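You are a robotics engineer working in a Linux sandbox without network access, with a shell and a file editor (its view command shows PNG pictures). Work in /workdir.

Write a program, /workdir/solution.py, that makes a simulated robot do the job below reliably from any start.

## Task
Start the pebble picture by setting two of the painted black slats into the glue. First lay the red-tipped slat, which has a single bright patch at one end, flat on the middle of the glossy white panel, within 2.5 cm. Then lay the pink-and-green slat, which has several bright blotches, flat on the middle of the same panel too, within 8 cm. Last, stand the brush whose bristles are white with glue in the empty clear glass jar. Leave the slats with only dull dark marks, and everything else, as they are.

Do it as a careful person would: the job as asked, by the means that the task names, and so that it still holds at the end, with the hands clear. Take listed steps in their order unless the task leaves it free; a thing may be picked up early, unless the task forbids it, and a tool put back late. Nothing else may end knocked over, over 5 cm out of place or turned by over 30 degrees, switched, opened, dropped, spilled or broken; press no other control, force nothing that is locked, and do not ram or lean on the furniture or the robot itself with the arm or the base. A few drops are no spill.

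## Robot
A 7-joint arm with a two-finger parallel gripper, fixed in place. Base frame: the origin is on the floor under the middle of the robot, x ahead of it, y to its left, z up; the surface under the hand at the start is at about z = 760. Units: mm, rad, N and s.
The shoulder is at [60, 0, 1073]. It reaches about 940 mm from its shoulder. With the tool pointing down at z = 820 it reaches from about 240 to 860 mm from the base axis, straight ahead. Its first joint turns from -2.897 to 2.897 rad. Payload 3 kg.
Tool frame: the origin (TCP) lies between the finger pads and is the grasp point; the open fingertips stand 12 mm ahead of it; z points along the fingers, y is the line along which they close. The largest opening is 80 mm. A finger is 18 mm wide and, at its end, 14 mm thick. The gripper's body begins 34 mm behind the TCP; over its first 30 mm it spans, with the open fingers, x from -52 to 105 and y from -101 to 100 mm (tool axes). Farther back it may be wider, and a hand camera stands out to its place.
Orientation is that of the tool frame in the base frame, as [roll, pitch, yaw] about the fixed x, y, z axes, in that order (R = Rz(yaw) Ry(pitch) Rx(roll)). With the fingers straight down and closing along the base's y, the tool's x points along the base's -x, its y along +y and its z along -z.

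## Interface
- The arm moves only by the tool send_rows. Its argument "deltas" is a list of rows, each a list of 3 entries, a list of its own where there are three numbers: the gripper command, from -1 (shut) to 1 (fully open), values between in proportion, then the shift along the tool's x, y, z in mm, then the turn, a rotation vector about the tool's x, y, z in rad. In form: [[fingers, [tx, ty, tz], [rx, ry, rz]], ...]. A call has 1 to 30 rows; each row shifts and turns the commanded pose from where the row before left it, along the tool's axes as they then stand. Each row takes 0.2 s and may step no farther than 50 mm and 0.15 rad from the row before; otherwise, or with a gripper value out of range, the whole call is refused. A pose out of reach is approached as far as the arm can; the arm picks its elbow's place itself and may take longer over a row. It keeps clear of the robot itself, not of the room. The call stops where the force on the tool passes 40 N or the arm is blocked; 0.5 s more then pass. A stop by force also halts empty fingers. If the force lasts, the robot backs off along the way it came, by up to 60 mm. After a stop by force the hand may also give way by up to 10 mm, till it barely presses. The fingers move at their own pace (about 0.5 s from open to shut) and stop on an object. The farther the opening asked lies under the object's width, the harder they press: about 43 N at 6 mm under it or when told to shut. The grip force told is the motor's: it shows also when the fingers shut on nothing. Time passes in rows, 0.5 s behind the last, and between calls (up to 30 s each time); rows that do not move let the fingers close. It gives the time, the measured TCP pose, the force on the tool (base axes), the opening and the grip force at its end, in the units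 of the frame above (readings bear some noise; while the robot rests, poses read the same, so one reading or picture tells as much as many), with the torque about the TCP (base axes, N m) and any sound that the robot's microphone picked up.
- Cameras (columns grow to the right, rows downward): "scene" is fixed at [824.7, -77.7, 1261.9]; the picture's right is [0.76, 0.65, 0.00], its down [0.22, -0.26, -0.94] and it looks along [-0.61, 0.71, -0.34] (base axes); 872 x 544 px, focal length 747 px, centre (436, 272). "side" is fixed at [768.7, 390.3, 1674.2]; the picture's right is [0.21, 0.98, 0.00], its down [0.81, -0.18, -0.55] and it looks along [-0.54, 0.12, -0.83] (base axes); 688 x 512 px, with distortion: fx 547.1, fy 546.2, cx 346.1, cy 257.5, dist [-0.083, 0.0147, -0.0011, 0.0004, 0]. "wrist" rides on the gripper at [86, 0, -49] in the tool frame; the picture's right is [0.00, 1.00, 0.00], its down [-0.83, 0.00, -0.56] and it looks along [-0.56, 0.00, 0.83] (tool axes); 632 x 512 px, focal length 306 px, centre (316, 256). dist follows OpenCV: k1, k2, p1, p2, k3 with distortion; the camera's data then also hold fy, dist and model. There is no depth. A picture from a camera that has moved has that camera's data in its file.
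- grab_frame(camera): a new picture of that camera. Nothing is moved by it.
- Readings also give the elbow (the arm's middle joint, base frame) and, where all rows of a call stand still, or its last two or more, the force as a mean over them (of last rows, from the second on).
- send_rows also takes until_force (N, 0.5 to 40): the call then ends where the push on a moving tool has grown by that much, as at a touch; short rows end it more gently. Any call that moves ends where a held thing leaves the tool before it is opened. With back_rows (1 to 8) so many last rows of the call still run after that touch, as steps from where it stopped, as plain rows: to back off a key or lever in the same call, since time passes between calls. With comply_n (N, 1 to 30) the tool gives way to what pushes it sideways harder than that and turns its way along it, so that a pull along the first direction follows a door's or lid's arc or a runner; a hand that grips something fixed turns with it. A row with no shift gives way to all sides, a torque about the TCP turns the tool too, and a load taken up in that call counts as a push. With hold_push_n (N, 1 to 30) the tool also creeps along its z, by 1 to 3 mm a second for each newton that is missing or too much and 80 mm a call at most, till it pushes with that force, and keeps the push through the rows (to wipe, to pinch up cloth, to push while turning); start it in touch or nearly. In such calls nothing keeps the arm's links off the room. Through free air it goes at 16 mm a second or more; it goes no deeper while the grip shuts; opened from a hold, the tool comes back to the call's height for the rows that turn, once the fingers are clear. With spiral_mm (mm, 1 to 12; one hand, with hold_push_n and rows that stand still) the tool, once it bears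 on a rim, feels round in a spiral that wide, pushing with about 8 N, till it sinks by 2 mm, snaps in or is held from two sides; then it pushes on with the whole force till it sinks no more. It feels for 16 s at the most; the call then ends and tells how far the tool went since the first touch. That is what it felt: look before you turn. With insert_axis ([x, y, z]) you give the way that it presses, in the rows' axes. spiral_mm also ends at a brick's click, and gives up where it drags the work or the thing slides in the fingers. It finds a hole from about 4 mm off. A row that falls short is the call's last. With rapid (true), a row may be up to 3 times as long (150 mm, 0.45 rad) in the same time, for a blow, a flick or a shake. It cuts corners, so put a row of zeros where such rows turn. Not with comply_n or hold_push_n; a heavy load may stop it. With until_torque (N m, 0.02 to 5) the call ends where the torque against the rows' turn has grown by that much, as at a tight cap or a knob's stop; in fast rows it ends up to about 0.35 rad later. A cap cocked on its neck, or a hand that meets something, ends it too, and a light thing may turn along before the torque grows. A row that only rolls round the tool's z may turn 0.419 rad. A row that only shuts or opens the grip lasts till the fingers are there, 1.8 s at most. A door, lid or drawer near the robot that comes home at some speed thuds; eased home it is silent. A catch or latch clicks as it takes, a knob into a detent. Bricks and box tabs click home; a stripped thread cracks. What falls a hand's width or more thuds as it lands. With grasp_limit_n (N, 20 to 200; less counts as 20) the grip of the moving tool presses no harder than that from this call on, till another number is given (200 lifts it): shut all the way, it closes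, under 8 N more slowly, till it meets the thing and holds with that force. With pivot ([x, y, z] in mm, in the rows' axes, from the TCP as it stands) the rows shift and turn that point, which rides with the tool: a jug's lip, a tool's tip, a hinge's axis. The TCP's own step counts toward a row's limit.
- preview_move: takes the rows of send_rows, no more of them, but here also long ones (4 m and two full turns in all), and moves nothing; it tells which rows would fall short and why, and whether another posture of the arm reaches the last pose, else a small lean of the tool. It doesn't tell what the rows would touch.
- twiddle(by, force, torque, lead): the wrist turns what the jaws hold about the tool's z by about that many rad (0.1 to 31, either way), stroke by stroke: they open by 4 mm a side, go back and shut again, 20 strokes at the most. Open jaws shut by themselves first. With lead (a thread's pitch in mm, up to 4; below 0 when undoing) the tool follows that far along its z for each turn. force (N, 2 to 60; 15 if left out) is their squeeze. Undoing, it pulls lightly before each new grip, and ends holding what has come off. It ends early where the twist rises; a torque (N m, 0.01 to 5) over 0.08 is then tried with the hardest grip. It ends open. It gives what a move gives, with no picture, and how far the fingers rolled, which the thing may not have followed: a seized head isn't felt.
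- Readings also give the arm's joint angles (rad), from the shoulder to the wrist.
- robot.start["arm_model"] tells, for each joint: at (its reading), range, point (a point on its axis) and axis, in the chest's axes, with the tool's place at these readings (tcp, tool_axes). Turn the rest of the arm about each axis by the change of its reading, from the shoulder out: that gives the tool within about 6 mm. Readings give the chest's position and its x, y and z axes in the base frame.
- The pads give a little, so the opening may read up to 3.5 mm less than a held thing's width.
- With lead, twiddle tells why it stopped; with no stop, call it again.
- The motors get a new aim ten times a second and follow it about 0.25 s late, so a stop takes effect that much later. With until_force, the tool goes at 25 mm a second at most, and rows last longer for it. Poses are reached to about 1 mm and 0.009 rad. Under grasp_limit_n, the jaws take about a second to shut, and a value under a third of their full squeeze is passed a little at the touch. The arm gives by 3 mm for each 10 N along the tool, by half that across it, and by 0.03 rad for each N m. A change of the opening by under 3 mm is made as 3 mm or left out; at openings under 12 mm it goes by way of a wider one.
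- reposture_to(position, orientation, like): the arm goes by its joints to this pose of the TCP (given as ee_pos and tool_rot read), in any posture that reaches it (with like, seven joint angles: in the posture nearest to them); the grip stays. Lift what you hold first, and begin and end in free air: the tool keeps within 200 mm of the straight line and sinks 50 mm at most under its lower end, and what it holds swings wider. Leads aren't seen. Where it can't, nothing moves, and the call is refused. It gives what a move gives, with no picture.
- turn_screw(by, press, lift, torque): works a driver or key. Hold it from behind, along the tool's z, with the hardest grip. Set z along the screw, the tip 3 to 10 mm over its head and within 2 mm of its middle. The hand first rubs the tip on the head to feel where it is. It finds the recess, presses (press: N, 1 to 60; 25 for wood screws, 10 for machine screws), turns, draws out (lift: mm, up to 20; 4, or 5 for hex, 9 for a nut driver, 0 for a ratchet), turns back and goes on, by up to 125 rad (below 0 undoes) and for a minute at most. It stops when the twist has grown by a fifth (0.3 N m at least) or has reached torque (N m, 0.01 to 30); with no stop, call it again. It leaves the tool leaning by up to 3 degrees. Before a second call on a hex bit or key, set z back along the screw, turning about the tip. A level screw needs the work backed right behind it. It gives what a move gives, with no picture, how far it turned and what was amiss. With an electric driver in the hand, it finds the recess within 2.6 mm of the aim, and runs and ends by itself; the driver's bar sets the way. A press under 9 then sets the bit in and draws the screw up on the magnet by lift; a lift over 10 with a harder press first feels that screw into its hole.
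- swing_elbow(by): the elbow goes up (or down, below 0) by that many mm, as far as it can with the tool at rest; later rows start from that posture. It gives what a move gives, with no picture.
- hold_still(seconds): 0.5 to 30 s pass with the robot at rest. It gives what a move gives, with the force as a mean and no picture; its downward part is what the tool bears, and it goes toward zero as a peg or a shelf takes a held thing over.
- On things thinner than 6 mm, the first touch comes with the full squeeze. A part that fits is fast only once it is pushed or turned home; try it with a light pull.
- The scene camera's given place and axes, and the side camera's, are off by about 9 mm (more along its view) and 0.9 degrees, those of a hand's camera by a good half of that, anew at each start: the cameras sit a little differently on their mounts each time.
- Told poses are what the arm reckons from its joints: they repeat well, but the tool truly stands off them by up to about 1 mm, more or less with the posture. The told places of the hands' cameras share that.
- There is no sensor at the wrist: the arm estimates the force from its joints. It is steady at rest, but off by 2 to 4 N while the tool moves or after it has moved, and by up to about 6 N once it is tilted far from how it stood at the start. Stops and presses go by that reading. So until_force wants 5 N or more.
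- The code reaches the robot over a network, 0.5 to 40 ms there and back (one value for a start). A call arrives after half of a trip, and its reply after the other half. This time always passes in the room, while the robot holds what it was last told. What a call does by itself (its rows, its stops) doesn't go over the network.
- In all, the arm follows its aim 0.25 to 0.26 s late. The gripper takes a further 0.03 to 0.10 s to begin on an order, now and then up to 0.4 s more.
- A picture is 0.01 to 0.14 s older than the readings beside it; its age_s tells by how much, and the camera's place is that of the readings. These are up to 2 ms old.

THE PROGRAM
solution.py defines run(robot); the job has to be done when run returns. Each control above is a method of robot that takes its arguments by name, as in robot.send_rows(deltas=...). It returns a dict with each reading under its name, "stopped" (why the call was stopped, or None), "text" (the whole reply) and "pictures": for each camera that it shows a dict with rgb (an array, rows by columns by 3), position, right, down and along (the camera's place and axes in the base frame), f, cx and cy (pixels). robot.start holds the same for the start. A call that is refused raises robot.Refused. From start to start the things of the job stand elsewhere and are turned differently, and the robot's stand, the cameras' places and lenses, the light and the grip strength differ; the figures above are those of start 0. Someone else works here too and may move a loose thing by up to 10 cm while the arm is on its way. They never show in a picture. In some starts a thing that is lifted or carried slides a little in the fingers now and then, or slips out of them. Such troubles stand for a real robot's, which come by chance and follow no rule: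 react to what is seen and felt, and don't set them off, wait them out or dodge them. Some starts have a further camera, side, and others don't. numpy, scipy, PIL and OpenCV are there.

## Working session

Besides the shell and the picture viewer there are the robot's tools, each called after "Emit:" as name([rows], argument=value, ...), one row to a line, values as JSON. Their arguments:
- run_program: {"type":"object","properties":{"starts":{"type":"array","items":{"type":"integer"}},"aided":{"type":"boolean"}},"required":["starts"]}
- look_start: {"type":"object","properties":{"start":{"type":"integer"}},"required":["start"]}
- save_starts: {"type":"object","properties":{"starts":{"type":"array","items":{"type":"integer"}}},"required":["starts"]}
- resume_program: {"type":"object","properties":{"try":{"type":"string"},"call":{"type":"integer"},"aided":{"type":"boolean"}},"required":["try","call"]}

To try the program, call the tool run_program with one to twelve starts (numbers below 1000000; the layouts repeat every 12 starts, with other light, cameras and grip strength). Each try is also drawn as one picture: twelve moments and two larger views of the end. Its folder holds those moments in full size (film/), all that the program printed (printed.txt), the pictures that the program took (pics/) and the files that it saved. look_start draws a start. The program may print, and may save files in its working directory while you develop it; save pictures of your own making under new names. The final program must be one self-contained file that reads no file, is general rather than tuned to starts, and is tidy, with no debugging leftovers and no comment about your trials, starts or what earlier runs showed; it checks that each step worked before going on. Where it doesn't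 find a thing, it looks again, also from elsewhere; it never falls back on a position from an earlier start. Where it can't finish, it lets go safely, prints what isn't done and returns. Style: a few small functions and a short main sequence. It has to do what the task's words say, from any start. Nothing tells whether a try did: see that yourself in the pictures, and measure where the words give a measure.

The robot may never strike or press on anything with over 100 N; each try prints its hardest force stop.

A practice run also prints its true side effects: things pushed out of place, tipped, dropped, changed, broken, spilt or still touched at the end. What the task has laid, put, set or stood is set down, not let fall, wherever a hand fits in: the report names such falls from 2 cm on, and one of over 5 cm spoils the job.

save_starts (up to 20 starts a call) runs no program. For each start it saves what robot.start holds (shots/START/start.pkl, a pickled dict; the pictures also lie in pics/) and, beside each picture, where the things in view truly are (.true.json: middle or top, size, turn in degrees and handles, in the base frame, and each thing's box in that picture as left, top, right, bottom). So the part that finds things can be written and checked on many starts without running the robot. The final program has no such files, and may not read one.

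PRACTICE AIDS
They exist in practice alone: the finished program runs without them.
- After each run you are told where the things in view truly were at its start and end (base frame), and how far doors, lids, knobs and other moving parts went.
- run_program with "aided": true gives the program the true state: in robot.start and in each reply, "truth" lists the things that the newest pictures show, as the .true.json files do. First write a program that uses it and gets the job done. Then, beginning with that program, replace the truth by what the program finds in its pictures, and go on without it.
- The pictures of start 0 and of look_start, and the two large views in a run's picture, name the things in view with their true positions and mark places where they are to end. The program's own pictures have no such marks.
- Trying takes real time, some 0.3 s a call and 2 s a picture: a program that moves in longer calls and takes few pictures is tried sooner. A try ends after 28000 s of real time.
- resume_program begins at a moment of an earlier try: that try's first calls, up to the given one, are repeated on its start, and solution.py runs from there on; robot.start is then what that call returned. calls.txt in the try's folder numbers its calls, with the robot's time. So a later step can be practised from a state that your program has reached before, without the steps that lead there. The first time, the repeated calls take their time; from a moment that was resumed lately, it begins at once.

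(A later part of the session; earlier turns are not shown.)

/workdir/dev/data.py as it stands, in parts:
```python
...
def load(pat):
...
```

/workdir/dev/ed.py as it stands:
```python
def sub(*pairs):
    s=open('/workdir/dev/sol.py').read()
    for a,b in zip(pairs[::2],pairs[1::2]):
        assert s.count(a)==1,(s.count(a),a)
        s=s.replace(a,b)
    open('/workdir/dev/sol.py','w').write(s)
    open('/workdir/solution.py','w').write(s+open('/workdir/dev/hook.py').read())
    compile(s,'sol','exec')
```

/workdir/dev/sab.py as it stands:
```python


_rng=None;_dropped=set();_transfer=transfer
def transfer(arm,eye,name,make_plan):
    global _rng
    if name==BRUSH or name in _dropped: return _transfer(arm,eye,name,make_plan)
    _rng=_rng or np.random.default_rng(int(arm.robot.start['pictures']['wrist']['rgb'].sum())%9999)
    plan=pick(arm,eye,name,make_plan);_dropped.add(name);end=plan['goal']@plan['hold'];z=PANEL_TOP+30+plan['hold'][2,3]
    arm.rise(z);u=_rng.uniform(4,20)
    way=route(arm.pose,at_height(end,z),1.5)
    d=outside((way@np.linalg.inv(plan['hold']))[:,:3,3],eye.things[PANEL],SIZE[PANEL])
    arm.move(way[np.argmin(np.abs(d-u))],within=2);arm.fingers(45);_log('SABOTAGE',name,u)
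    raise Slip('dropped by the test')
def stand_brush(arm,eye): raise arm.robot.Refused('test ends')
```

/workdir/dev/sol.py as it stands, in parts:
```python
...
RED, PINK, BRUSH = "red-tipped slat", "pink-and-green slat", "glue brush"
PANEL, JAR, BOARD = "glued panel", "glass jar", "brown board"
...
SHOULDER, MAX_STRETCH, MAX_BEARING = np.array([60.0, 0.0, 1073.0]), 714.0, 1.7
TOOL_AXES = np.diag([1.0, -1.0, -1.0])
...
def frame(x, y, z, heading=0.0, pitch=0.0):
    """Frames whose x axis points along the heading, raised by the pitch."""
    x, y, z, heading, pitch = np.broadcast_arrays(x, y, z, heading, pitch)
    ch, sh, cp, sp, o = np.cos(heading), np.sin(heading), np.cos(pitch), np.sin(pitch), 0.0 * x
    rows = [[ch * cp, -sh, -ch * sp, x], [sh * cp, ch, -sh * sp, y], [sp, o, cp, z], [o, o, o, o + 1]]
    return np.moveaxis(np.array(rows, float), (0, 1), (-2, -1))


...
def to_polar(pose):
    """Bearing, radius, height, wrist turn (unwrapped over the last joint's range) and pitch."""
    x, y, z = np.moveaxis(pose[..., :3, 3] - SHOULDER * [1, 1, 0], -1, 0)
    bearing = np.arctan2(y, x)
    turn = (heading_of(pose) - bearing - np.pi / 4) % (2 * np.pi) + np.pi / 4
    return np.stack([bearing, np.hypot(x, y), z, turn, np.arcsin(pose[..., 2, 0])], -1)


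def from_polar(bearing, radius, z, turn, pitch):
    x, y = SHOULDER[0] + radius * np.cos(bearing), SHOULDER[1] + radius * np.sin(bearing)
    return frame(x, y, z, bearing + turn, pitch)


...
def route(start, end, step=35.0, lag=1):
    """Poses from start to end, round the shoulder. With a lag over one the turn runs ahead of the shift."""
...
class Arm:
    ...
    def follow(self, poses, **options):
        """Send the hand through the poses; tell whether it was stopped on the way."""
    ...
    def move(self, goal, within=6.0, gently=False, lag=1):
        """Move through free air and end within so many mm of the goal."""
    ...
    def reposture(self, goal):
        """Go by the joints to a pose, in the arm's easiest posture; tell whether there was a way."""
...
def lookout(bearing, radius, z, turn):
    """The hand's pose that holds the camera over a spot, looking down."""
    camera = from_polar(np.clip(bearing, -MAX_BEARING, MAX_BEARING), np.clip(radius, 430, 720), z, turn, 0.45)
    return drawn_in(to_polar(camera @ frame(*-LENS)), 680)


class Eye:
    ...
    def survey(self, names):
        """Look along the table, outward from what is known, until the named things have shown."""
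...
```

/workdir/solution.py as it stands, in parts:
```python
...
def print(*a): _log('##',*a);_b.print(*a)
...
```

View /tmp/a.png

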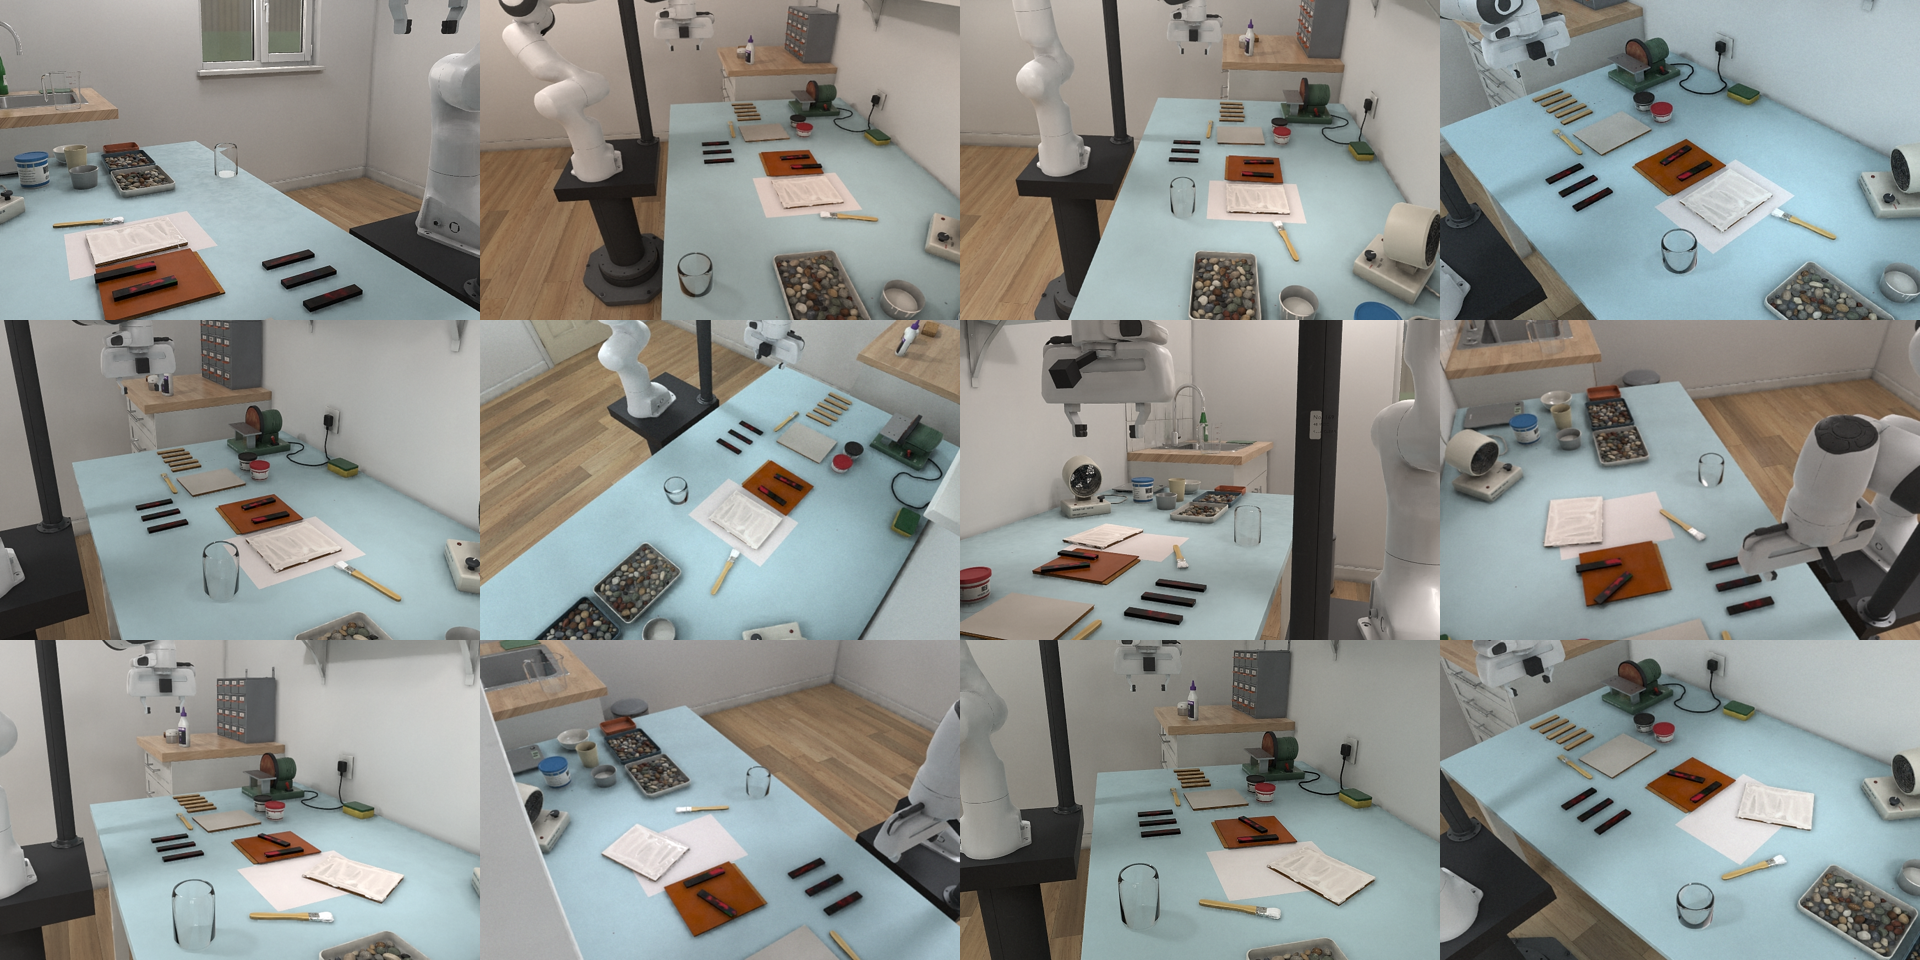

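```bash
cd /workdir; cat dev/sol.py > solution.py; cat >> solution.py <<'E'


def run(robot):
    arm=Arm(robot);p0=arm.pose;q0=robot.start['joint angles']
    def rep(tag,goal,like):
        ang=Rotation.from_matrix(goal[:3,:3]@TOOL_AXES).as_euler('xyz')
        try:
            g=robot.reposture_to(position=list(goal[:3,3]),orientation=list(ang),**({'like':like} if like else {}))
            arm.reading=g;print(tag,'OK',g['ee_pos'],np.round(g['joint angles'],2),g['elbow']);return True
        except robot.Refused as e: print(tag,'refused',str(e)[:40]);return False
    for d in ([60,0,0],[0,60,0],[0,0,100],[150,0,0],[250,-100,0]):
        s=TOOL_AXES@p0[:3,:3].T@np.array(d,float)
        g=robot.preview_move(deltas=[[1,list(s),[0,0,0]]]);print(d,g['text'][:230].replace('\n',' '))
    for tag,d in (('x+250',[250,0,0]),('x+100',[100,0,0]),('y+100',[0,100,0]),('z+200',[0,0,200]),('x+30',[30,0,0]),('same',[0,0,0])):
        if rep(tag,frame(*d)@p0,None) or rep(tag+' like',frame(*d)@p0,list(q0)): break
    for by in (60,):
        g=robot.swing_elbow(by=by);arm.reading=g;print('elbow',g['ee_pos'],np.round(g['joint angles'],2),g['elbow'])
    print(arm.reposture(lookout(1.45,620,1200,1.5*np.pi)))
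E
```

```text
(no output)
```

Emit:
run_program(starts=[52,133], aided=true)

```text
start 52: the program ran to its end; ended at 4 s after 10 calls; force stops 0; side effects: none; picture: runs/014_start52/film.png
truly, at the start (base frame, mm): red-tipped slat middle [114.0, 718.0, 772.0], turned -2.0 degrees; glued panel top [246.0, 707.0, 768.0], turned 2.0 degrees; pink-and-green slat middle [27.0, 727.0, 772.0], turned 5.0 degrees; glue brush middle [436.0, 778.0, 764.0], turned -167.0 degrees; rinsing jar middle [324.0, 477.0, 807.0], turned 7.0 degrees; red-blotched slat middle [-120.0, 450.0, 764.0], turned 0.0 degrees; blue-dabbed slat middle [-50.0, 450.0, 764.0], turned 0.0 degrees; paint brush middle [-249.0, 535.0, 764.0], turned 178.0 degrees; red-streaked slat middle [20.0, 450.0, 764.0], turned 0.0 degrees
truly, at the end (base frame, mm): red-tipped slat middle [114.0, 718.0, 772.0], turned -2.0 degrees; glued panel top [246.0, 707.0, 768.0], turned 2.0 degrees; pink-and-green slat middle [27.0, 727.0, 772.0], turned 5.0 degrees; glue brush middle [436.0, 778.0, 764.0], turned -167.0 degrees; rinsing jar middle [324.0, 477.0, 807.0], turned 7.0 degrees; blue-dabbed slat middle [-50.0, 450.0, 764.0], turned 0.0 degrees; red-blotched slat middle [-120.0, 450.0, 764.0], turned 0.0 degrees; red-streaked slat middle [20.0, 450.0, 764.0], turned 0.0 degrees
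[60, 0, 0] every row is in reach
[0, 60, 0] every row is in reach
[0, 0, 100] every row is in reach
[150, 0, 0] would fall short: row 1 (row 1: the arm would meet the robot's body; short by 36.0 mm and 0.0 rad; another posture of the arm reaches the last pose)
[250, -100, 0] would fall short: row 1 (row 1: the arm would meet the robot's body; short by 133.0 mm and 0.0 rad; another posture of the arm reaches the last pose)
x+250 refused it found no way there; nothing moved
x+250 like refused it found no way there; nothing moved
x+100 OK [-63.1, 348.8, 1136.6] [ 0.26 -1.55  0.87  2.35  1.02  2.03  0.91] [-260.1, -21.0, 1133.1]
elbow [-62.9, 348.8, 1136.6] [ 0.43 -1.36  0.9   2.37  0.91  1.85  1.02] [-238.0, -64.2, 1190.9]
False

start 133: the program ran to its end; ended at 3 s after 16 calls; force stops 0; side effects: none; picture: runs/014_start133/film.png
truly, at the start (base frame, mm): red-tipped slat middle [157.0, 753.0, 772.0], turned -2.0 degrees; glued panel top [296.0, 707.0, 768.0], turned 2.0 degrees; pink-and-green slat middle [88.0, 732.0, 772.0], turned 0.0 degrees; glue brush middle [436.0, 791.0, 764.0], turned -106.0 degrees; rinsing jar middle [628.0, 340.0, 807.0], turned 68.0 degrees; red-blotched slat middle [-70.0, 450.0, 764.0], turned 0.0 degrees; blue-dabbed slat middle [0.0, 450.0, 764.0], turned 0.0 degrees
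truly, at the end (base frame, mm): red-tipped slat middle [157.0, 753.0, 772.0], turned -2.0 degrees; glued panel top [296.0, 707.0, 768.0], turned 2.0 degrees; pink-and-green slat middle [88.0, 732.0, 772.0], turned 0.0 degrees; glue brush middle [436.0, 791.0, 764.0], turned -106.0 degrees; rinsing jar middle [628.0, 340.0, 807.0], turned 68.0 degrees; red-blotched slat middle [-70.0, 450.0, 764.0], turned 0.0 degrees; blue-dabbed slat middle [0.0, 450.0, 764.0], turned 0.0 degrees
[60, 0, 0] every row is in reach
[0, 60, 0] every row is in reach
[0, 0, 100] would fall short: row 1 (row 1: the arm would meet the robot's body; short by 40.0 mm and 0.0 rad; no clear posture reaches the last pose from here; it does with the tool turned by [-0.367, -0.367, 0.0] rad about the base axes)
[150, 0, 0] would fall short: row 1 (row 1: the arm would meet the robot's body; short by 83.0 mm and 0.0 rad; another posture of the arm reaches the last pose)
[250, -100, 0] would fall short: row 1 (row 1: the arm would meet the robot's body; short by 165.0 mm and 0.0 rad; another posture of the arm reaches the last pose)
x+250 refused it found no way there; nothing moved
x+250 like refused it found no way there; nothing moved
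x+100 refused it found no way there; nothing moved
x+100 like refused it found no way there; nothing moved
y+100 refused it found no way there; nothing moved
y+100 like refused it found no way there; nothing moved
z+200 refused it found no way there; nothing moved
z+200 like refused it found no way there; nothing moved
x+30 OK [-96.6, 354.8, 1175.9] [ 0.51 -1.21  0.87  2.25  0.83  1.83  1.17] [-213.1, -79.2, 1233.0]
elbow [-96.2, 354.7, 1176.1] [ 0.74 -0.98  0.84  2.28  0.67  1.64  1.34] [-153.8, -110.8, 1293.9]
False
```

```bash
cd /workdir; python3 - <<'E'
import pickle,numpy as np,glob,cv2
def proj(p,X):
    d=np.array(X,float)-p['position'];z=d@p['along']
    return np.stack([p['cx']+p['f']*(d@p['right'])/z,p['cy']+p['f']*(d@p['down'])/z],-1),z
C=[]
for d in glob.glob('shots/*'):
    g=pickle.load(open(d+'/start.pkl','rb'))
    for c,p in g['pictures'].items():
        if c=='wrist': continue
        zs=np.arange(740,2200,20);uv,z=proj(p,[[-180,183,h] for h in zs]);H,W=p['rgb'].shape[:2]
        ok=(z>0)&(uv[:,0]>20)&(uv[:,0]<W-20)&(uv[:,1]>0)&(uv[:,1]<H)
        if ok.any(): C.append((zs[ok].max(),d,c))
C.sort(reverse=True);print(C[:8])
ims=[]
for _,d,c in C[:5]+[(0,'shots/133','side')]:
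    g=pickle.load(open(d+'/start.pkl','rb'));p=g['pictures'][c];im=np.ascontiguousarray(p['rgb'])
    for h in range(740,1800,100):
        uv,_=proj(p,[[-180,183,h]]);cv2.circle(im,tuple(uv[0].astype(int).tolist()),3,(255,0,0),-1)
    P=np.array(g['arm_model']['point'])+[0,0,1073];uv,_=proj(p,P);cv2.polylines(im,[uv.astype(np.int32)],False,(0,200,0),2)
    ims.append(cv2.resize(im,(640,460)))
cv2.imwrite('/tmp/a.png',np.vstack([np.hstack(ims[:3]),np.hstack(ims[3:])])[...,::-1])
E
```

```text
[(np.int64(1580), 'shots/147', 'side'), (np.int64(1340), 'shots/18', 'scene'), (np.int64(1340), 'shots/17', 'scene'), (np.int64(1340), 'shots/115', 'scene'), (np.int64(1340), 'shots/101', 'scene'), (np.int64(1300), 'shots/133', 'side'), (np.int64(1300), 'shots/123', 'scene'), (np.int64(1300), 'shots/114', 'side')]
```

View /tmp/a.png

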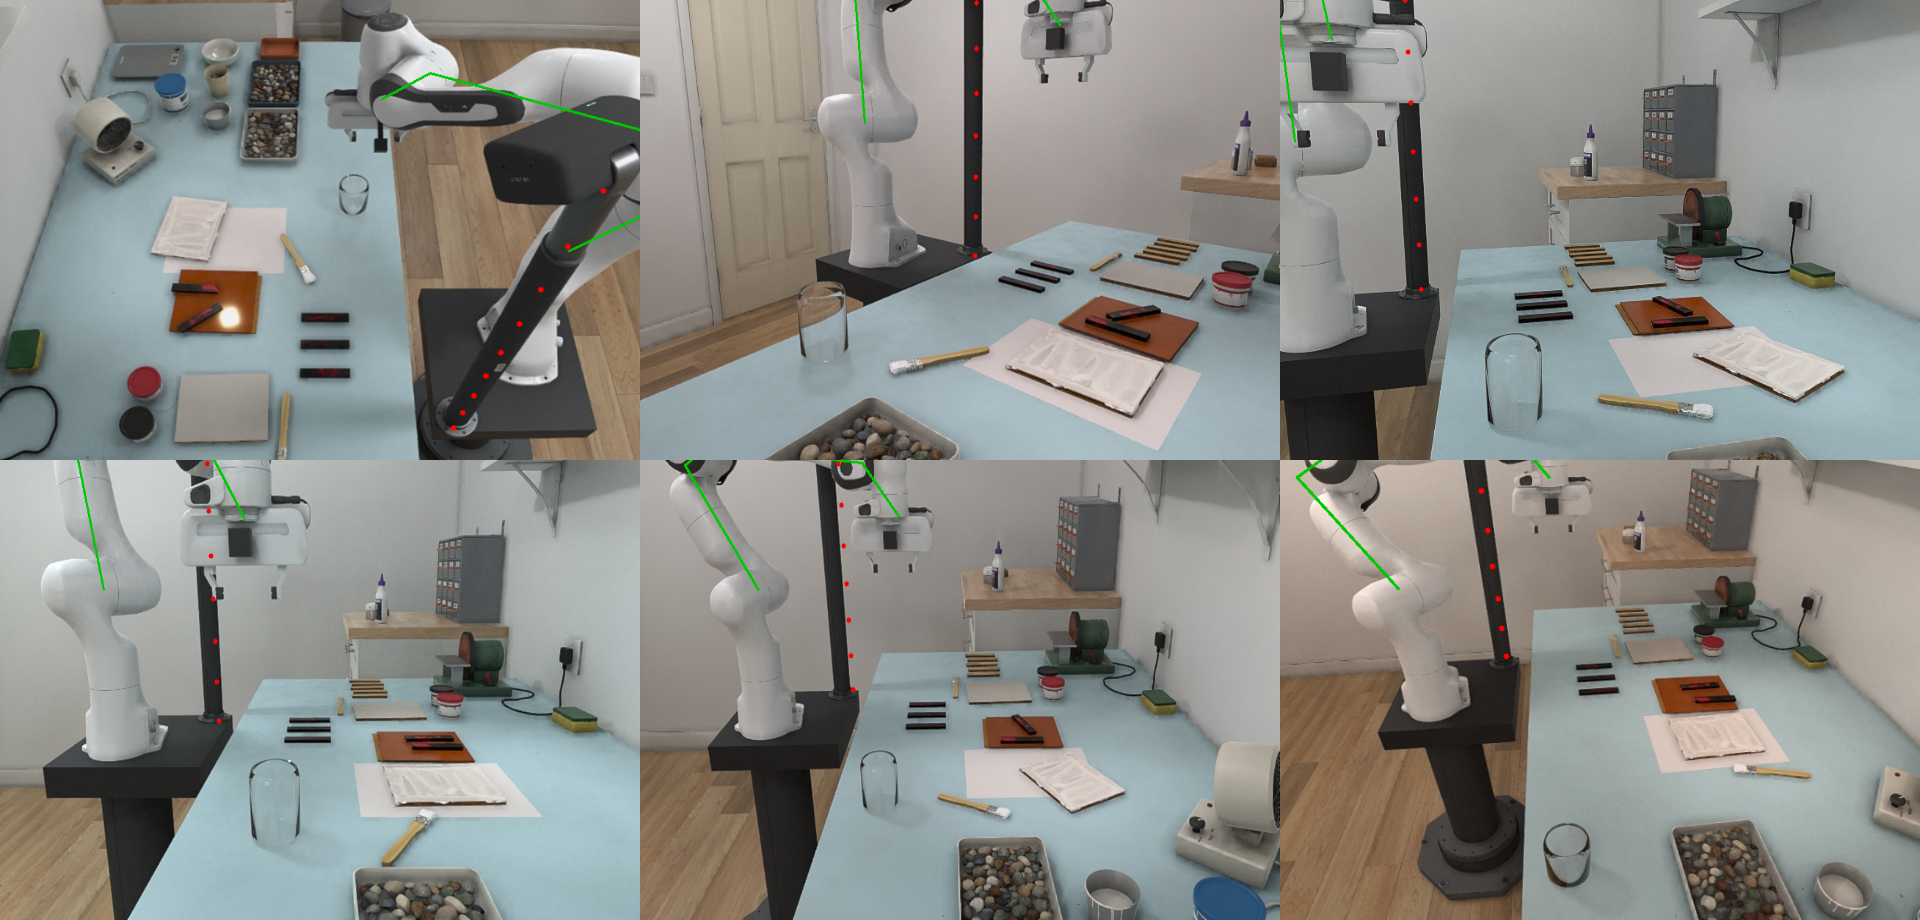

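```bash
cd /workdir; cat dev/sol.py > solution.py; cat >> solution.py <<'E'


def run(robot):
    arm=Arm(robot)
    def show(t): g=arm.reading;print(t,g['clock'],np.round(g['ee_pos']),np.round(g['joint angles'],1))
    print(arm.reposture(from_polar(1.4,480,1130,np.pi,0)))
    p=to_polar(arm.pose);p[1]=560;p[2]=1130
    arm.follow(np.r_[route(arm.pose,from_polar(*p)),route(from_polar(*p),from_polar(2.7,560,1130,np.pi,0))]);show('rows')
    for b,r,z,pi in ((2.8,560,1130,0),(2.8,350,1750,-1.3),(1.3,350,1750,-1.3),(1.3,560,1130,0)):
        show(arm.reposture(from_polar(b,r,z,np.pi,pi)))
    show(arm.reposture(lookout(1.7,620,1200,1.5*np.pi)))
E
```

```text
(no output)
```

Emit:
run_program(starts=[52,133], aided=true)

```text
start 52: the program ran to its end; ended at 21 s after 7 calls; force stops 0; side effects: none; picture: runs/015_start52/film.png
truly, at the start (base frame, mm): red-tipped slat middle [114.0, 718.0, 772.0], turned -2.0 degrees; glued panel top [246.0, 707.0, 768.0], turned 2.0 degrees; pink-and-green slat middle [27.0, 727.0, 772.0], turned 5.0 degrees; glue brush middle [436.0, 778.0, 764.0], turned -167.0 degrees; rinsing jar middle [324.0, 477.0, 807.0], turned 7.0 degrees; red-blotched slat middle [-120.0, 450.0, 764.0], turned 0.0 degrees; blue-dabbed slat middle [-50.0, 450.0, 764.0], turned 0.0 degrees; paint brush middle [-249.0, 535.0, 764.0], turned 178.0 degrees; red-streaked slat middle [20.0, 450.0, 764.0], turned 0.0 degrees
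truly, at the end (base frame, mm): red-tipped slat middle [114.0, 718.0, 772.0], turned -2.0 degrees; glued panel top [246.0, 707.0, 768.0], turned 2.0 degrees; pink-and-green slat middle [27.0, 727.0, 772.0], turned 5.0 degrees; glue brush middle [436.0, 778.0, 764.0], turned -167.0 degrees; rinsing jar middle [324.0, 477.0, 807.0], turned 7.0 degrees; bare panel middle [-200.0, 665.0, 764.0], turned 2.0 degrees; blue-dabbed slat middle [-50.0, 450.0, 764.0], turned 0.0 degrees; red-blotched slat middle [-120.0, 450.0, 764.0], turned 0.0 degrees; lid middle [-160.0, 830.0, 806.0], turned 0.0 degrees; painted board middle [64.0, 705.0, 764.0], turned -1.0 degrees; red-streaked slat middle [20.0, 450.0, 764.0], turned 0.0 degrees; paint brush middle [-249.0, 535.0, 764.0], turned 178.0 degrees; red paint pot middle [-160.0, 830.0, 784.0], turned 0.0 degrees; lid middle [-250.0, 830.0, 806.0], turned 0.0 degrees; black paint pot middle [-250.0, 830.0, 784.0], turned 0.0 degrees; unpainted slat middle [-350.0, 630.0, 764.0], turned 1.0 degrees
False
rows 7.2 [-447.  239. 1130.] [ 1.  -0.5  1.5  1.9  0.5  1.3 -0.4]
True 10.6 [-468.  188. 1130.] [ 2.5  0.   0.3  1.9 -0.   1.2  0. ]
True 13.1 [-271.  118. 1749.] [ 2.4 -0.5  0.1  1.3  0.3  1.1 -0.1]
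True 16.5 [ 154.  338. 1749.] [ 1.3 -0.5  0.   1.3  0.   1.1 -0. ]
True 18.2 [ 210.  539. 1130.] [ 1.2 -0.   0.1  1.9  0.   1.2  0. ]
True 20.6 [ -76.  608. 1118.] [ 1.9  0.3  0.   1.6 -0.4  1.4 -1.2]

start 133: the program ran to its end; ended at 21 s after 7 calls; force stops 0; side effects: none; picture: runs/015_start133/film.png
truly, at the start (base frame, mm): red-tipped slat middle [157.0, 753.0, 772.0], turned -2.0 degrees; glued panel top [296.0, 707.0, 768.0], turned 2.0 degrees; pink-and-green slat middle [88.0, 732.0, 772.0], turned 0.0 degrees; glue brush middle [436.0, 791.0, 764.0], turned -106.0 degrees; rinsing jar middle [628.0, 340.0, 807.0], turned 68.0 degrees; red-blotched slat middle [-70.0, 450.0, 764.0], turned 0.0 degrees; blue-dabbed slat middle [0.0, 450.0, 764.0], turned 0.0 degrees
truly, at the end (base frame, mm): red-tipped slat middle [157.0, 753.0, 772.0], turned -2.0 degrees; glued panel top [296.0, 707.0, 768.0], turned 2.0 degrees; pink-and-green slat middle [88.0, 732.0, 772.0], turned 0.0 degrees; glue brush middle [436.0, 791.0, 764.0], turned -106.0 degrees; rinsing jar middle [628.0, 340.0, 807.0], turned 68.0 degrees; bare panel middle [-150.0, 665.0, 764.0], turned 2.0 degrees; lid middle [-110.0, 830.0, 806.0], turned 0.0 degrees; paint brush middle [-199.0, 535.0, 764.0], turned 178.0 degrees; red-blotched slat middle [-70.0, 450.0, 764.0], turned 0.0 degrees; blue-dabbed slat middle [0.0, 450.0, 764.0], turned 0.0 degrees; lid middle [-200.0, 830.0, 806.0], turned 0.0 degrees; red paint pot middle [-110.0, 830.0, 784.0], turned 0.0 degrees; painted board middle [114.0, 705.0, 764.0], turned -1.0 degrees; red-streaked slat middle [70.0, 450.0, 764.0], turned 0.0 degrees; unpainted slat middle [-300.0, 630.0, 764.0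], turned 1.0 degrees; black paint pot middle [-200.0, 830.0, 784.0], turned 0.0 degrees
False
rows 7.3 [-446.  239. 1130.] [ 0.9 -0.7  1.4  1.9  0.7  1.5 -0.5]
True 10.9 [-467.  188. 1130.] [ 2.5 -0.   0.3  1.9  0.   1.2 -0. ]
True 13.4 [-270.  117. 1750.] [ 2.5 -0.5  0.1  1.3  0.3  1.1 -0.1]
True 16.2 [ 153.  337. 1750.] [ 1.3 -0.5  0.   1.3  0.   1.1 -0. ]
True 17.9 [ 209.  540. 1129.] [ 1.2  0.   0.1  1.9 -0.   1.2  0. ]
True 21.1 [ -75.  608. 1119.] [ 1.9  0.3  0.   1.6 -0.5  1.4 -1.2]
```

```bash
cd /workdir/dev; cat > /tmp/e.py <<'E'
import sys;sys.path.insert(0,'/workdir/dev')
from ed import sub
sub('''        """Take the open hand high over the table to a pose, if need be by way of an easy one."""''','''        """Take the open hand high over the table to a pose."""''',
'''            easy = from_polar(np.clip(to_polar(self.pose)[0], -1.4, 1.4), 480, 1130, np.pi, 0)
            if not self.reposture(easy):
                self.follow(route(self.pose, easy))
            if not self.reposture(goal):
                self.move(goal, within=15)
''','''            self.move(goal, within=15)

    def leave_mast(self):
        """If the forearm lies behind the mast on the robot's stand, take it out sideways and over the top."""
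        bearing = to_polar(self.pose)[0]
        front, out, behind = from_polar(np.array([1.3, bearing, 2.8]), 560, 1130, np.pi, 0)
        if bearing > MAX_BEARING and not self.reposture(front):
            self.follow([*route(self.pose, out), *route(out, behind)])
            for pose in (behind, *from_polar(np.array([2.8, 1.3]), 350, 1750, np.pi, -1.3), front):
                self.reposture(pose)
''',
'''        eye.survey((RED, PINK, BRUSH, PANEL, JAR))
''','''        arm.leave_mast()
        eye.survey((RED, PINK, BRUSH, PANEL, JAR))
''')
E
python3 /tmp/e.py; sed -i 's/way=route(arm.pose,at_height(end,z),1.5)/way=route(arm.pose,at_height(end,z),1.0,2)/' sab.py; cat sol.py hook.py sab.py > ../solution.py
```

```text
(no output)
```

Emit:
run_program(starts=[52,133,48,50,55,56,111,101], aided=true)

```text
start 52: the program ran to its end; ended at 149 s after 88 calls; force stops 0; side effects: none; picture: runs/016_start52/film.png
truly, at the start (base frame, mm): red-tipped slat middle [114.0, 718.0, 772.0], turned -2.0 degrees; glued panel top [246.0, 707.0, 768.0], turned 2.0 degrees; pink-and-green slat middle [27.0, 727.0, 772.0], turned 5.0 degrees; glue brush middle [436.0, 778.0, 764.0], turned -167.0 degrees; rinsing jar middle [324.0, 477.0, 807.0], turned 7.0 degrees; red-blotched slat middle [-120.0, 450.0, 764.0], turned 0.0 degrees; blue-dabbed slat middle [-50.0, 450.0, 764.0], turned 0.0 degrees; paint brush middle [-249.0, 535.0, 764.0], turned 178.0 degrees; red-streaked slat middle [20.0, 450.0, 764.0], turned 0.0 degrees
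truly, at the end (base frame, mm): red-tipped slat middle [248.0, 706.0, 772.0], turned -89.0 degrees; glued panel top [246.0, 708.0, 768.0], turned 2.0 degrees; pink-and-green slat middle [237.0, 751.0, 772.0], turned -90.0 degrees; glue brush middle [436.0, 778.0, 764.0], turned -167.0 degrees; rinsing jar middle [324.0, 477.0, 807.0], turned 7.0 degrees; small long pebble middle [528.0, 550.0, 766.0], turned -76.0 degrees; veined round pebble middle [540.0, 541.0, 767.0], turned 156.0 degrees; small veined angular pebble middle [530.0, 565.0, 767.0], turned 112.0 degrees; chipped pebble middle [540.0, 556.0, 768.0], turned -159.0 degrees; round pebble middle [556.0, 550.0, 769.0], turned 61.0 degrees; large angular pebble middle [541.0, 579.0, 771.0], turned -46.0 degrees; long pebble middle [530.0, 602.0, 767.0], turned 104.0 degrees; veined angular pebble middle [564.0, 569.0, 767.0], turned 130.0 degrees; speckled round pebble middle [573.0, 550.0, 767.0], turned -52.0 degrees; angular pebble middle [550.0, 597.0, 768.0], turned -158.0 degrees; long pebble middle [529.0, 618.0, 766.0], turned -66.0 degrees
Setback with the red-tipped slat: dropped by the test.
Setback with the pink-and-green slat: dropped by the test.
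The job is not done: test ends.

start 133: the program ran to its end; ended at 156 s after 93 calls; force stops 0; side effects: none; picture: runs/016_start133/film.png
truly, at the start (base frame, mm): red-tipped slat middle [157.0, 753.0, 772.0], turned -2.0 degrees; glued panel top [296.0, 707.0, 768.0], turned 2.0 degrees; pink-and-green slat middle [88.0, 732.0, 772.0], turned 0.0 degrees; glue brush middle [436.0, 791.0, 764.0], turned -106.0 degrees; rinsing jar middle [628.0, 340.0, 807.0], turned 68.0 degrees; red-blotched slat middle [-70.0, 450.0, 764.0], turned 0.0 degrees; blue-dabbed slat middle [0.0, 450.0, 764.0], turned 0.0 degrees
truly, at the end (base frame, mm): red-tipped slat middle [295.0, 703.0, 772.0], turned -90.0 degrees; glued panel top [297.0, 707.0, 768.0], turned 1.0 degrees; pink-and-green slat middle [289.0, 658.0, 772.0], turned -89.0 degrees; glue brush middle [436.0, 791.0, 764.0], turned -106.0 degrees; rinsing jar middle [628.0, 340.0, 807.0], turned 68.0 degrees; veined round pebble middle [590.0, 541.0, 767.0], turned 156.0 degrees; round pebble middle [606.0, 550.0, 769.0], turned 61.0 degrees; small chipped pebble middle [645.0, 540.0, 766.0], turned -26.0 degrees; speckled round pebble middle [623.0, 550.0, 767.0], turned -52.0 degrees; small long pebble middle [578.0, 550.0, 766.0], turned -76.0 degrees; small veined round pebble middle [637.0, 549.0, 767.0], turned 10.0 degrees; chipped pebble middle [590.0, 556.0, 768.0], turned -159.0 degrees; speckled round pebble middle [655.0, 550.0, 767.0], turned -123.0 degrees; round pebble middle [674.0, 545.0, 770.0], turned -145.0 degrees; small veined angular pebble middle [580.0, 565.0, 767.0], turned 112.0 degrees; speckled long pebble middle [629.0, 562.0, 766.0], turned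 124.0 degrees
Setback with the red-tipped slat: dropped by the test.
Setback with the pink-and-green slat: dropped by the test.
The job is not done: test ends.

start 48: the program ran to its end; ended at 161 s after 98 calls; force stops 0; side effects: none; picture: runs/016_start48/film.png
truly, at the start (base frame, mm): red-tipped slat middle [232.0, 727.0, 772.0], turned -2.0 degrees; glued panel top [346.0, 707.0, 768.0], turned 2.0 degrees; pink-and-green slat middle [149.0, 756.0, 772.0], turned 68.0 degrees; glue brush middle [530.0, 668.0, 764.0], turned -141.0 degrees; rinsing jar middle [268.0, 488.0, 807.0], turned -120.0 degrees
truly, at the end (base frame, mm): red-tipped slat middle [344.0, 705.0, 772.0], turned -90.0 degrees; glued panel top [346.0, 708.0, 768.0], turned 2.0 degrees; pink-and-green slat middle [330.0, 658.0, 772.0], turned 90.0 degrees; glue brush middle [530.0, 668.0, 764.0], turned -141.0 degrees; rinsing jar middle [268.0, 488.0, 807.0], turned -120.0 degrees; red-streaked slat middle [120.0, 450.0, 764.0], turned 0.0 degrees; paper sheet middle [350.0, 700.0, 760.0], its own corners [[245.0, 552.0, 760.0], [455.0, 552.0, 761.0], [455.0, 849.0, 761.0], [245.0, 849.0, 760.0]], 100% lying open; glued panel middle [343.0, 708.0, 764.0], turned 2.0 degrees; blue-dabbed slat middle [50.0, 450.0, 764.0], turned 0.0 degrees; painted board middle [164.0, 706.0, 764.0], turned -1.0 degrees; small long pebble middle [628.0, 550.0, 766.0], turned -76.0 degrees; small veined angular pebble middle [630.0, 565.0, 767.0], turned 112.0 degrees; veined round pebble middle [640.0, 541.0, 767.0], turned 156.0 degrees; chipped pebble middle [640.0, 556.0, 768.0], turned -159.0 degrees; large angular pebble middle [641.0, 579.0, 771.0], turned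 -46.0 degrees; long pebble middle [630.0, 602.0, 767.0], turned 104.0 degrees
Setback with the red-tipped slat: dropped by the test.
Setback with the pink-and-green slat: the fingers missed it.
Setback with the pink-and-green slat: dropped by the test.
The job is not done: test ends.

start 50: the program ran to its end; ended at 179 s after 110 calls; force stops 0; side effects: none; picture: runs/016_start50/film.png
truly, at the start (base frame, mm): red-tipped slat middle [161.0, 754.0, 772.0], turned -2.0 degrees; glued panel top [303.0, 686.0, 768.0], turned -174.0 degrees; pink-and-green slat middle [117.0, 728.0, 772.0], turned 178.0 degrees; glue brush middle [492.0, 630.0, 764.0], turned 56.0 degrees; rinsing jar middle [270.0, 446.0, 807.0], turned 0.0 degrees; glued panel middle [306.0, 686.0, 764.0], turned -174.0 degrees; red-streaked slat middle [70.0, 450.0, 764.0], turned 0.0 degrees; paper sheet middle [300.0, 700.0, 760.0], its own corners [[195.0, 552.0, 760.0], [405.0, 552.0, 761.0], [405.0, 849.0, 761.0], [195.0, 849.0, 760.0]], 100% lying open; small long pebble middle [578.0, 550.0, 766.0], turned -76.0 degrees; blue-dabbed slat middle [0.0, 450.0, 764.0], turned 0.0 degrees; painted board middle [114.0, 705.0, 764.0], turned -1.0 degrees; small veined angular pebble middle [580.0, 565.0, 767.0], turned 112.0 degrees; veined round pebble middle [590.0, 541.0, 767.0], turned 156.0 degrees; chipped pebble middle [590.0, 556.0, 768.0], turned -159.0 degrees; large angular pebble middle [591.0, 579.0, 771.0], turned -46.0 degrees; long pebble middle [580.0, 602.0, 767.0], turned 104.0 degrees
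truly, at the end (base frame, mm): red-tipped slat middle [308.0, 690.0, 772.0], turned -85.0 degrees; glued panel top [304.0, 688.0, 768.0], turned -175.0 degrees; pink-and-green slat middle [291.0, 733.0, 772.0], turned 95.0 degrees; glue brush middle [492.0, 630.0, 764.0], turned 56.0 degrees; rinsing jar middle [270.0, 446.0, 807.0], turned 0.0 degrees; red-streaked slat middle [70.0, 450.0, 764.0], turned 0.0 degrees; glued panel middle [307.0, 688.0, 764.0], turned -175.0 degrees; paper sheet middle [300.0, 701.0, 760.0], its own corners [[195.0, 553.0, 760.0], [405.0, 552.0, 761.0], [406.0, 849.0, 761.0], [196.0, 850.0, 760.0]], 100% lying open; small long pebble middle [578.0, 550.0, 766.0], turned -76.0 degrees; veined round pebble middle [590.0, 541.0, 767.0], turned 156.0 degrees; small veined angular pebble middle [580.0, 565.0, 767.0], turned 112.0 degrees; chipped pebble middle [590.0, 556.0, 768.0], turned -159.0 degrees; large angular pebble middle [591.0, 579.0, 771.0], turned -46.0 degrees; round pebble middle [606.0, 550.0, 769.0], turned 61.0 degrees; long pebble middle [580.0, 602.0, 767.0], turned 104.0 degrees; long pebble middle [579.0, 618.0, 766.0], turned -66.0 degrees
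Setback with the red-tipped slat: dropped by the test.
Setback with the red-tipped slat: it slipped out of the fingers.
Setback with the pink-and-green slat: the fingers missed it.
Setback with the pink-and-green slat: dropped by the test.
The job is not done: test ends.

start 55: the program ran to its end; ended at 140 s after 83 calls; force stops 0; side effects: none; picture: runs/016_start55/film.png
truly, at the start (base frame, mm): red-tipped slat middle [138.0, 738.0, 772.0], turned -2.0 degrees; glued panel top [296.0, 707.0, 768.0], turned 2.0 degrees; pink-and-green slat middle [88.0, 732.0, 772.0], turned 0.0 degrees; glue brush middle [464.0, 621.0, 764.0], turned 146.0 degrees; rinsing jar middle [457.0, 417.0, 807.0], turned 32.0 degrees; red-streaked slat middle [70.0, 450.0, 764.0], turned 0.0 degrees; blue-dabbed slat middle [0.0, 450.0, 764.0], turned 0.0 degrees; red-blotched slat middle [-70.0, 450.0, 764.0], turned 0.0 degrees; painted board middle [114.0, 705.0, 764.0], turned -1.0 degrees
truly, at the end (base frame, mm): red-tipped slat middle [295.0, 708.0, 772.0], turned -89.0 degrees; glued panel top [296.0, 708.0, 768.0], turned 1.0 degrees; pink-and-green slat middle [288.0, 662.0, 772.0], turned -90.0 degrees; glue brush middle [464.0, 621.0, 764.0], turned 146.0 degrees; rinsing jar middle [457.0, 417.0, 807.0], turned 32.0 degrees; small long pebble middle [578.0, 550.0, 766.0], turned -76.0 degrees; veined round pebble middle [590.0, 541.0, 767.0], turned 156.0 degrees; small veined angular pebble middle [580.0, 565.0, 767.0], turned 112.0 degrees; chipped pebble middle [590.0, 556.0, 768.0], turned -159.0 degrees; large angular pebble middle [591.0, 579.0, 771.0], turned -46.0 degrees; round pebble middle [606.0, 550.0, 769.0],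 turned 61.0 degrees; small veined round pebble middle [614.0, 540.0, 766.0], turned 23.0 degrees; long pebble middle [580.0, 602.0, 767.0], turned 104.0 degrees; veined angular pebble middle [614.0, 569.0, 767.0], turned 130.0 degrees; speckled round pebble middle [623.0, 550.0, 767.0], turned -52.0 degrees; long pebble middle [579.0, 618.0, 766.0], turned -66.0 degrees
Setback with the red-tipped slat: dropped by the test.
Setback with the pink-and-green slat: dropped by the test.
The job is not done: test ends.

start 56: the program ran to its end; ended at 125 s after 80 calls; force stops 0; side effects: none; picture: runs/016_start56/film.png
truly, at the start (base frame, mm): red-tipped slat middle [682.0, 379.0, 772.0], turned -92.0 degrees; glued panel top [721.0, 237.0, 768.0], turned 92.0 degrees; pink-and-green slat middle [698.0, 450.0, 772.0], turned 132.0 degrees; glue brush middle [662.0, 109.0, 764.0], turned -5.0 degrees; rinsing jar middle [343.0, 358.0, 807.0], turned 86.0 degrees
truly, at the end (base frame, mm): red-tipped slat middle [718.0, 231.0, 772.0], turned -178.0 degrees; glued panel top [722.0, 237.0, 768.0], turned 92.0 degrees; pink-and-green slat middle [763.0, 242.0, 772.0], turned -178.0 degrees; glue brush middle [662.0, 109.0, 764.0], turned -5.0 degrees; rinsing jar middle [343.0, 358.0, 807.0], turned 86.0 degrees; red-streaked slat middle [400.0, 480.0, 764.0], turned -90.0 degrees; blue-dabbed slat middle [400.0, 550.0, 764.0], turned -90.0 degrees; red-blotched slat middle [400.0, 620.0, 764.0], turned -90.0 degrees
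Setback with the red-tipped slat: dropped by the test.
Setback with the pink-and-green slat: dropped by the test.
The job is not done: test ends.

start 111: the program ran to its end; ended at 125 s after 81 calls; force stops 0; side effects: none; picture: runs/016_start111/film.png
truly, at the start (base frame, mm): red-tipped slat middle [144.0, 760.0, 772.0], turned -2.0 degrees; glued panel top [334.0, 798.0, 768.0], turned -99.0 degrees; pink-and-green slat middle [64.0, 737.0, 772.0], turned 36.0 degrees; glue brush middle [240.0, 521.0, 764.0], turned -152.0 degrees; rinsing jar middle [410.0, 377.0, 807.0], turned -78.0 degrees; red-streaked slat middle [70.0, 450.0, 764.0], turned 0.0 degrees
truly, at the end (base frame, mm): red-tipped slat middle [332.0, 798.0, 772.0], turned -59.0 degrees; glued panel top [334.0, 800.0, 768.0], turned -99.0 degrees; pink-and-green slat middle [365.0, 763.0, 772.0], turned -58.0 degrees; glue brush middle [240.0, 521.0, 764.0], turned -152.0 degrees; rinsing jar middle [410.0, 377.0, 807.0], turned -78.0 degrees; veined round pebble middle [590.0, 541.0, 767.0], turned 156.0 degrees; chipped pebble middle [590.0, 556.0, 768.0], turned -159.0 degrees; round pebble middle [606.0, 550.0, 769.0], turned 61.0 degrees; small veined round pebble middle [614.0, 540.0, 766.0], turned 23.0 degrees; small veined angular pebble middle [580.0, 565.0, 767.0], turned 112.0 degrees; speckled round pebble middle [623.0, 550.0, 767.0], turned -52.0 degrees; large angular pebble middle [591.0, 579.0, 771.0], turned -46.0 degrees; veined angular pebble middle [614.0, 569.0, 767.0], turned 130.0 degrees; small chipped pebble middle [645.0, 540.0, 766.0], turned -26.0 degrees; small veined round pebble middle [637.0, 549.0, 767.0], turned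 10.0 degrees; speckled long pebble middle [629.0, 562.0, 766.0], turned 124.0 degrees
Setback with the red-tipped slat: dropped by the test.
Setback with the pink-and-green slat: it slipped out of the fingers.
The job is not done: test ends.

start 101: the program ran to its end; ended at 152 s after 97 calls; force stops 0; side effects: none; picture: runs/016_start101/film.png
truly, at the start (base frame, mm): red-tipped slat middle [225.0, 700.0, 772.0], turned -2.0 degrees; glued panel top [400.0, 789.0, 768.0], turned -63.0 degrees; pink-and-green slat middle [137.0, 716.0, 772.0], turned -71.0 degrees; glue brush middle [486.0, 563.0, 764.0], turned 64.0 degrees; rinsing jar middle [472.0, 367.0, 807.0], turned 179.0 degrees; red-streaked slat middle [120.0, 450.0, 764.0], turned 0.0 degrees; blue-dabbed slat middle [50.0, 450.0, 764.0], turned 0.0 degrees; red-blotched slat middle [-20.0, 450.0, 764.0], turned 0.0 degrees
truly, at the end (base frame, mm): red-tipped slat middle [399.0, 789.0, 772.0], turned -64.0 degrees; glued panel top [401.0, 791.0, 768.0], turned -63.0 degrees; pink-and-green slat middle [405.0, 739.0, 772.0], turned -63.0 degrees; glue brush middle [486.0, 563.0, 764.0], turned 64.0 degrees; rinsing jar middle [472.0, 367.0, 807.0], turned 179.0 degrees; small long pebble middle [628.0, 550.0, 766.0], turned -76.0 degrees; veined round pebble middle [640.0, 541.0, 767.0], turned 156.0 degrees; small veined angular pebble middle [630.0, 565.0, 767.0], turned 112.0 degrees; chipped pebble middle [640.0, 556.0, 768.0], turned -159.0 degrees; round pebble middle [656.0, 550.0, 769.0], turned 61.0 degrees; large angular pebble middle [641.0, 579.0, 771.0], turned -46.0 degrees; small veined round pebble middle [664.0, 540.0, 766.0], turned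 23.0 degrees; long pebble middle [630.0, 602.0, 767.0], turned 104.0 degrees; speckled round pebble middle [673.0, 550.0, 767.0], turned -52.0 degrees; veined angular pebble middle [664.0, 569.0, 767.0], turned 130.0 degrees; angular pebble middle [650.0, 597.0, 768.0], turned -158.0 degrees
truly, parts that move: blower dial turns from 0 (shut) to 100 (open) degrees: -0 at the start, -0 to -0 on the way, -0 at the end
Setback with the red-tipped slat: dropped by the test.
Setback with the red-tipped slat: it slipped out of the fingers.
Setback with the pink-and-green slat: dropped by the test.
The job is not done: test ends.
```

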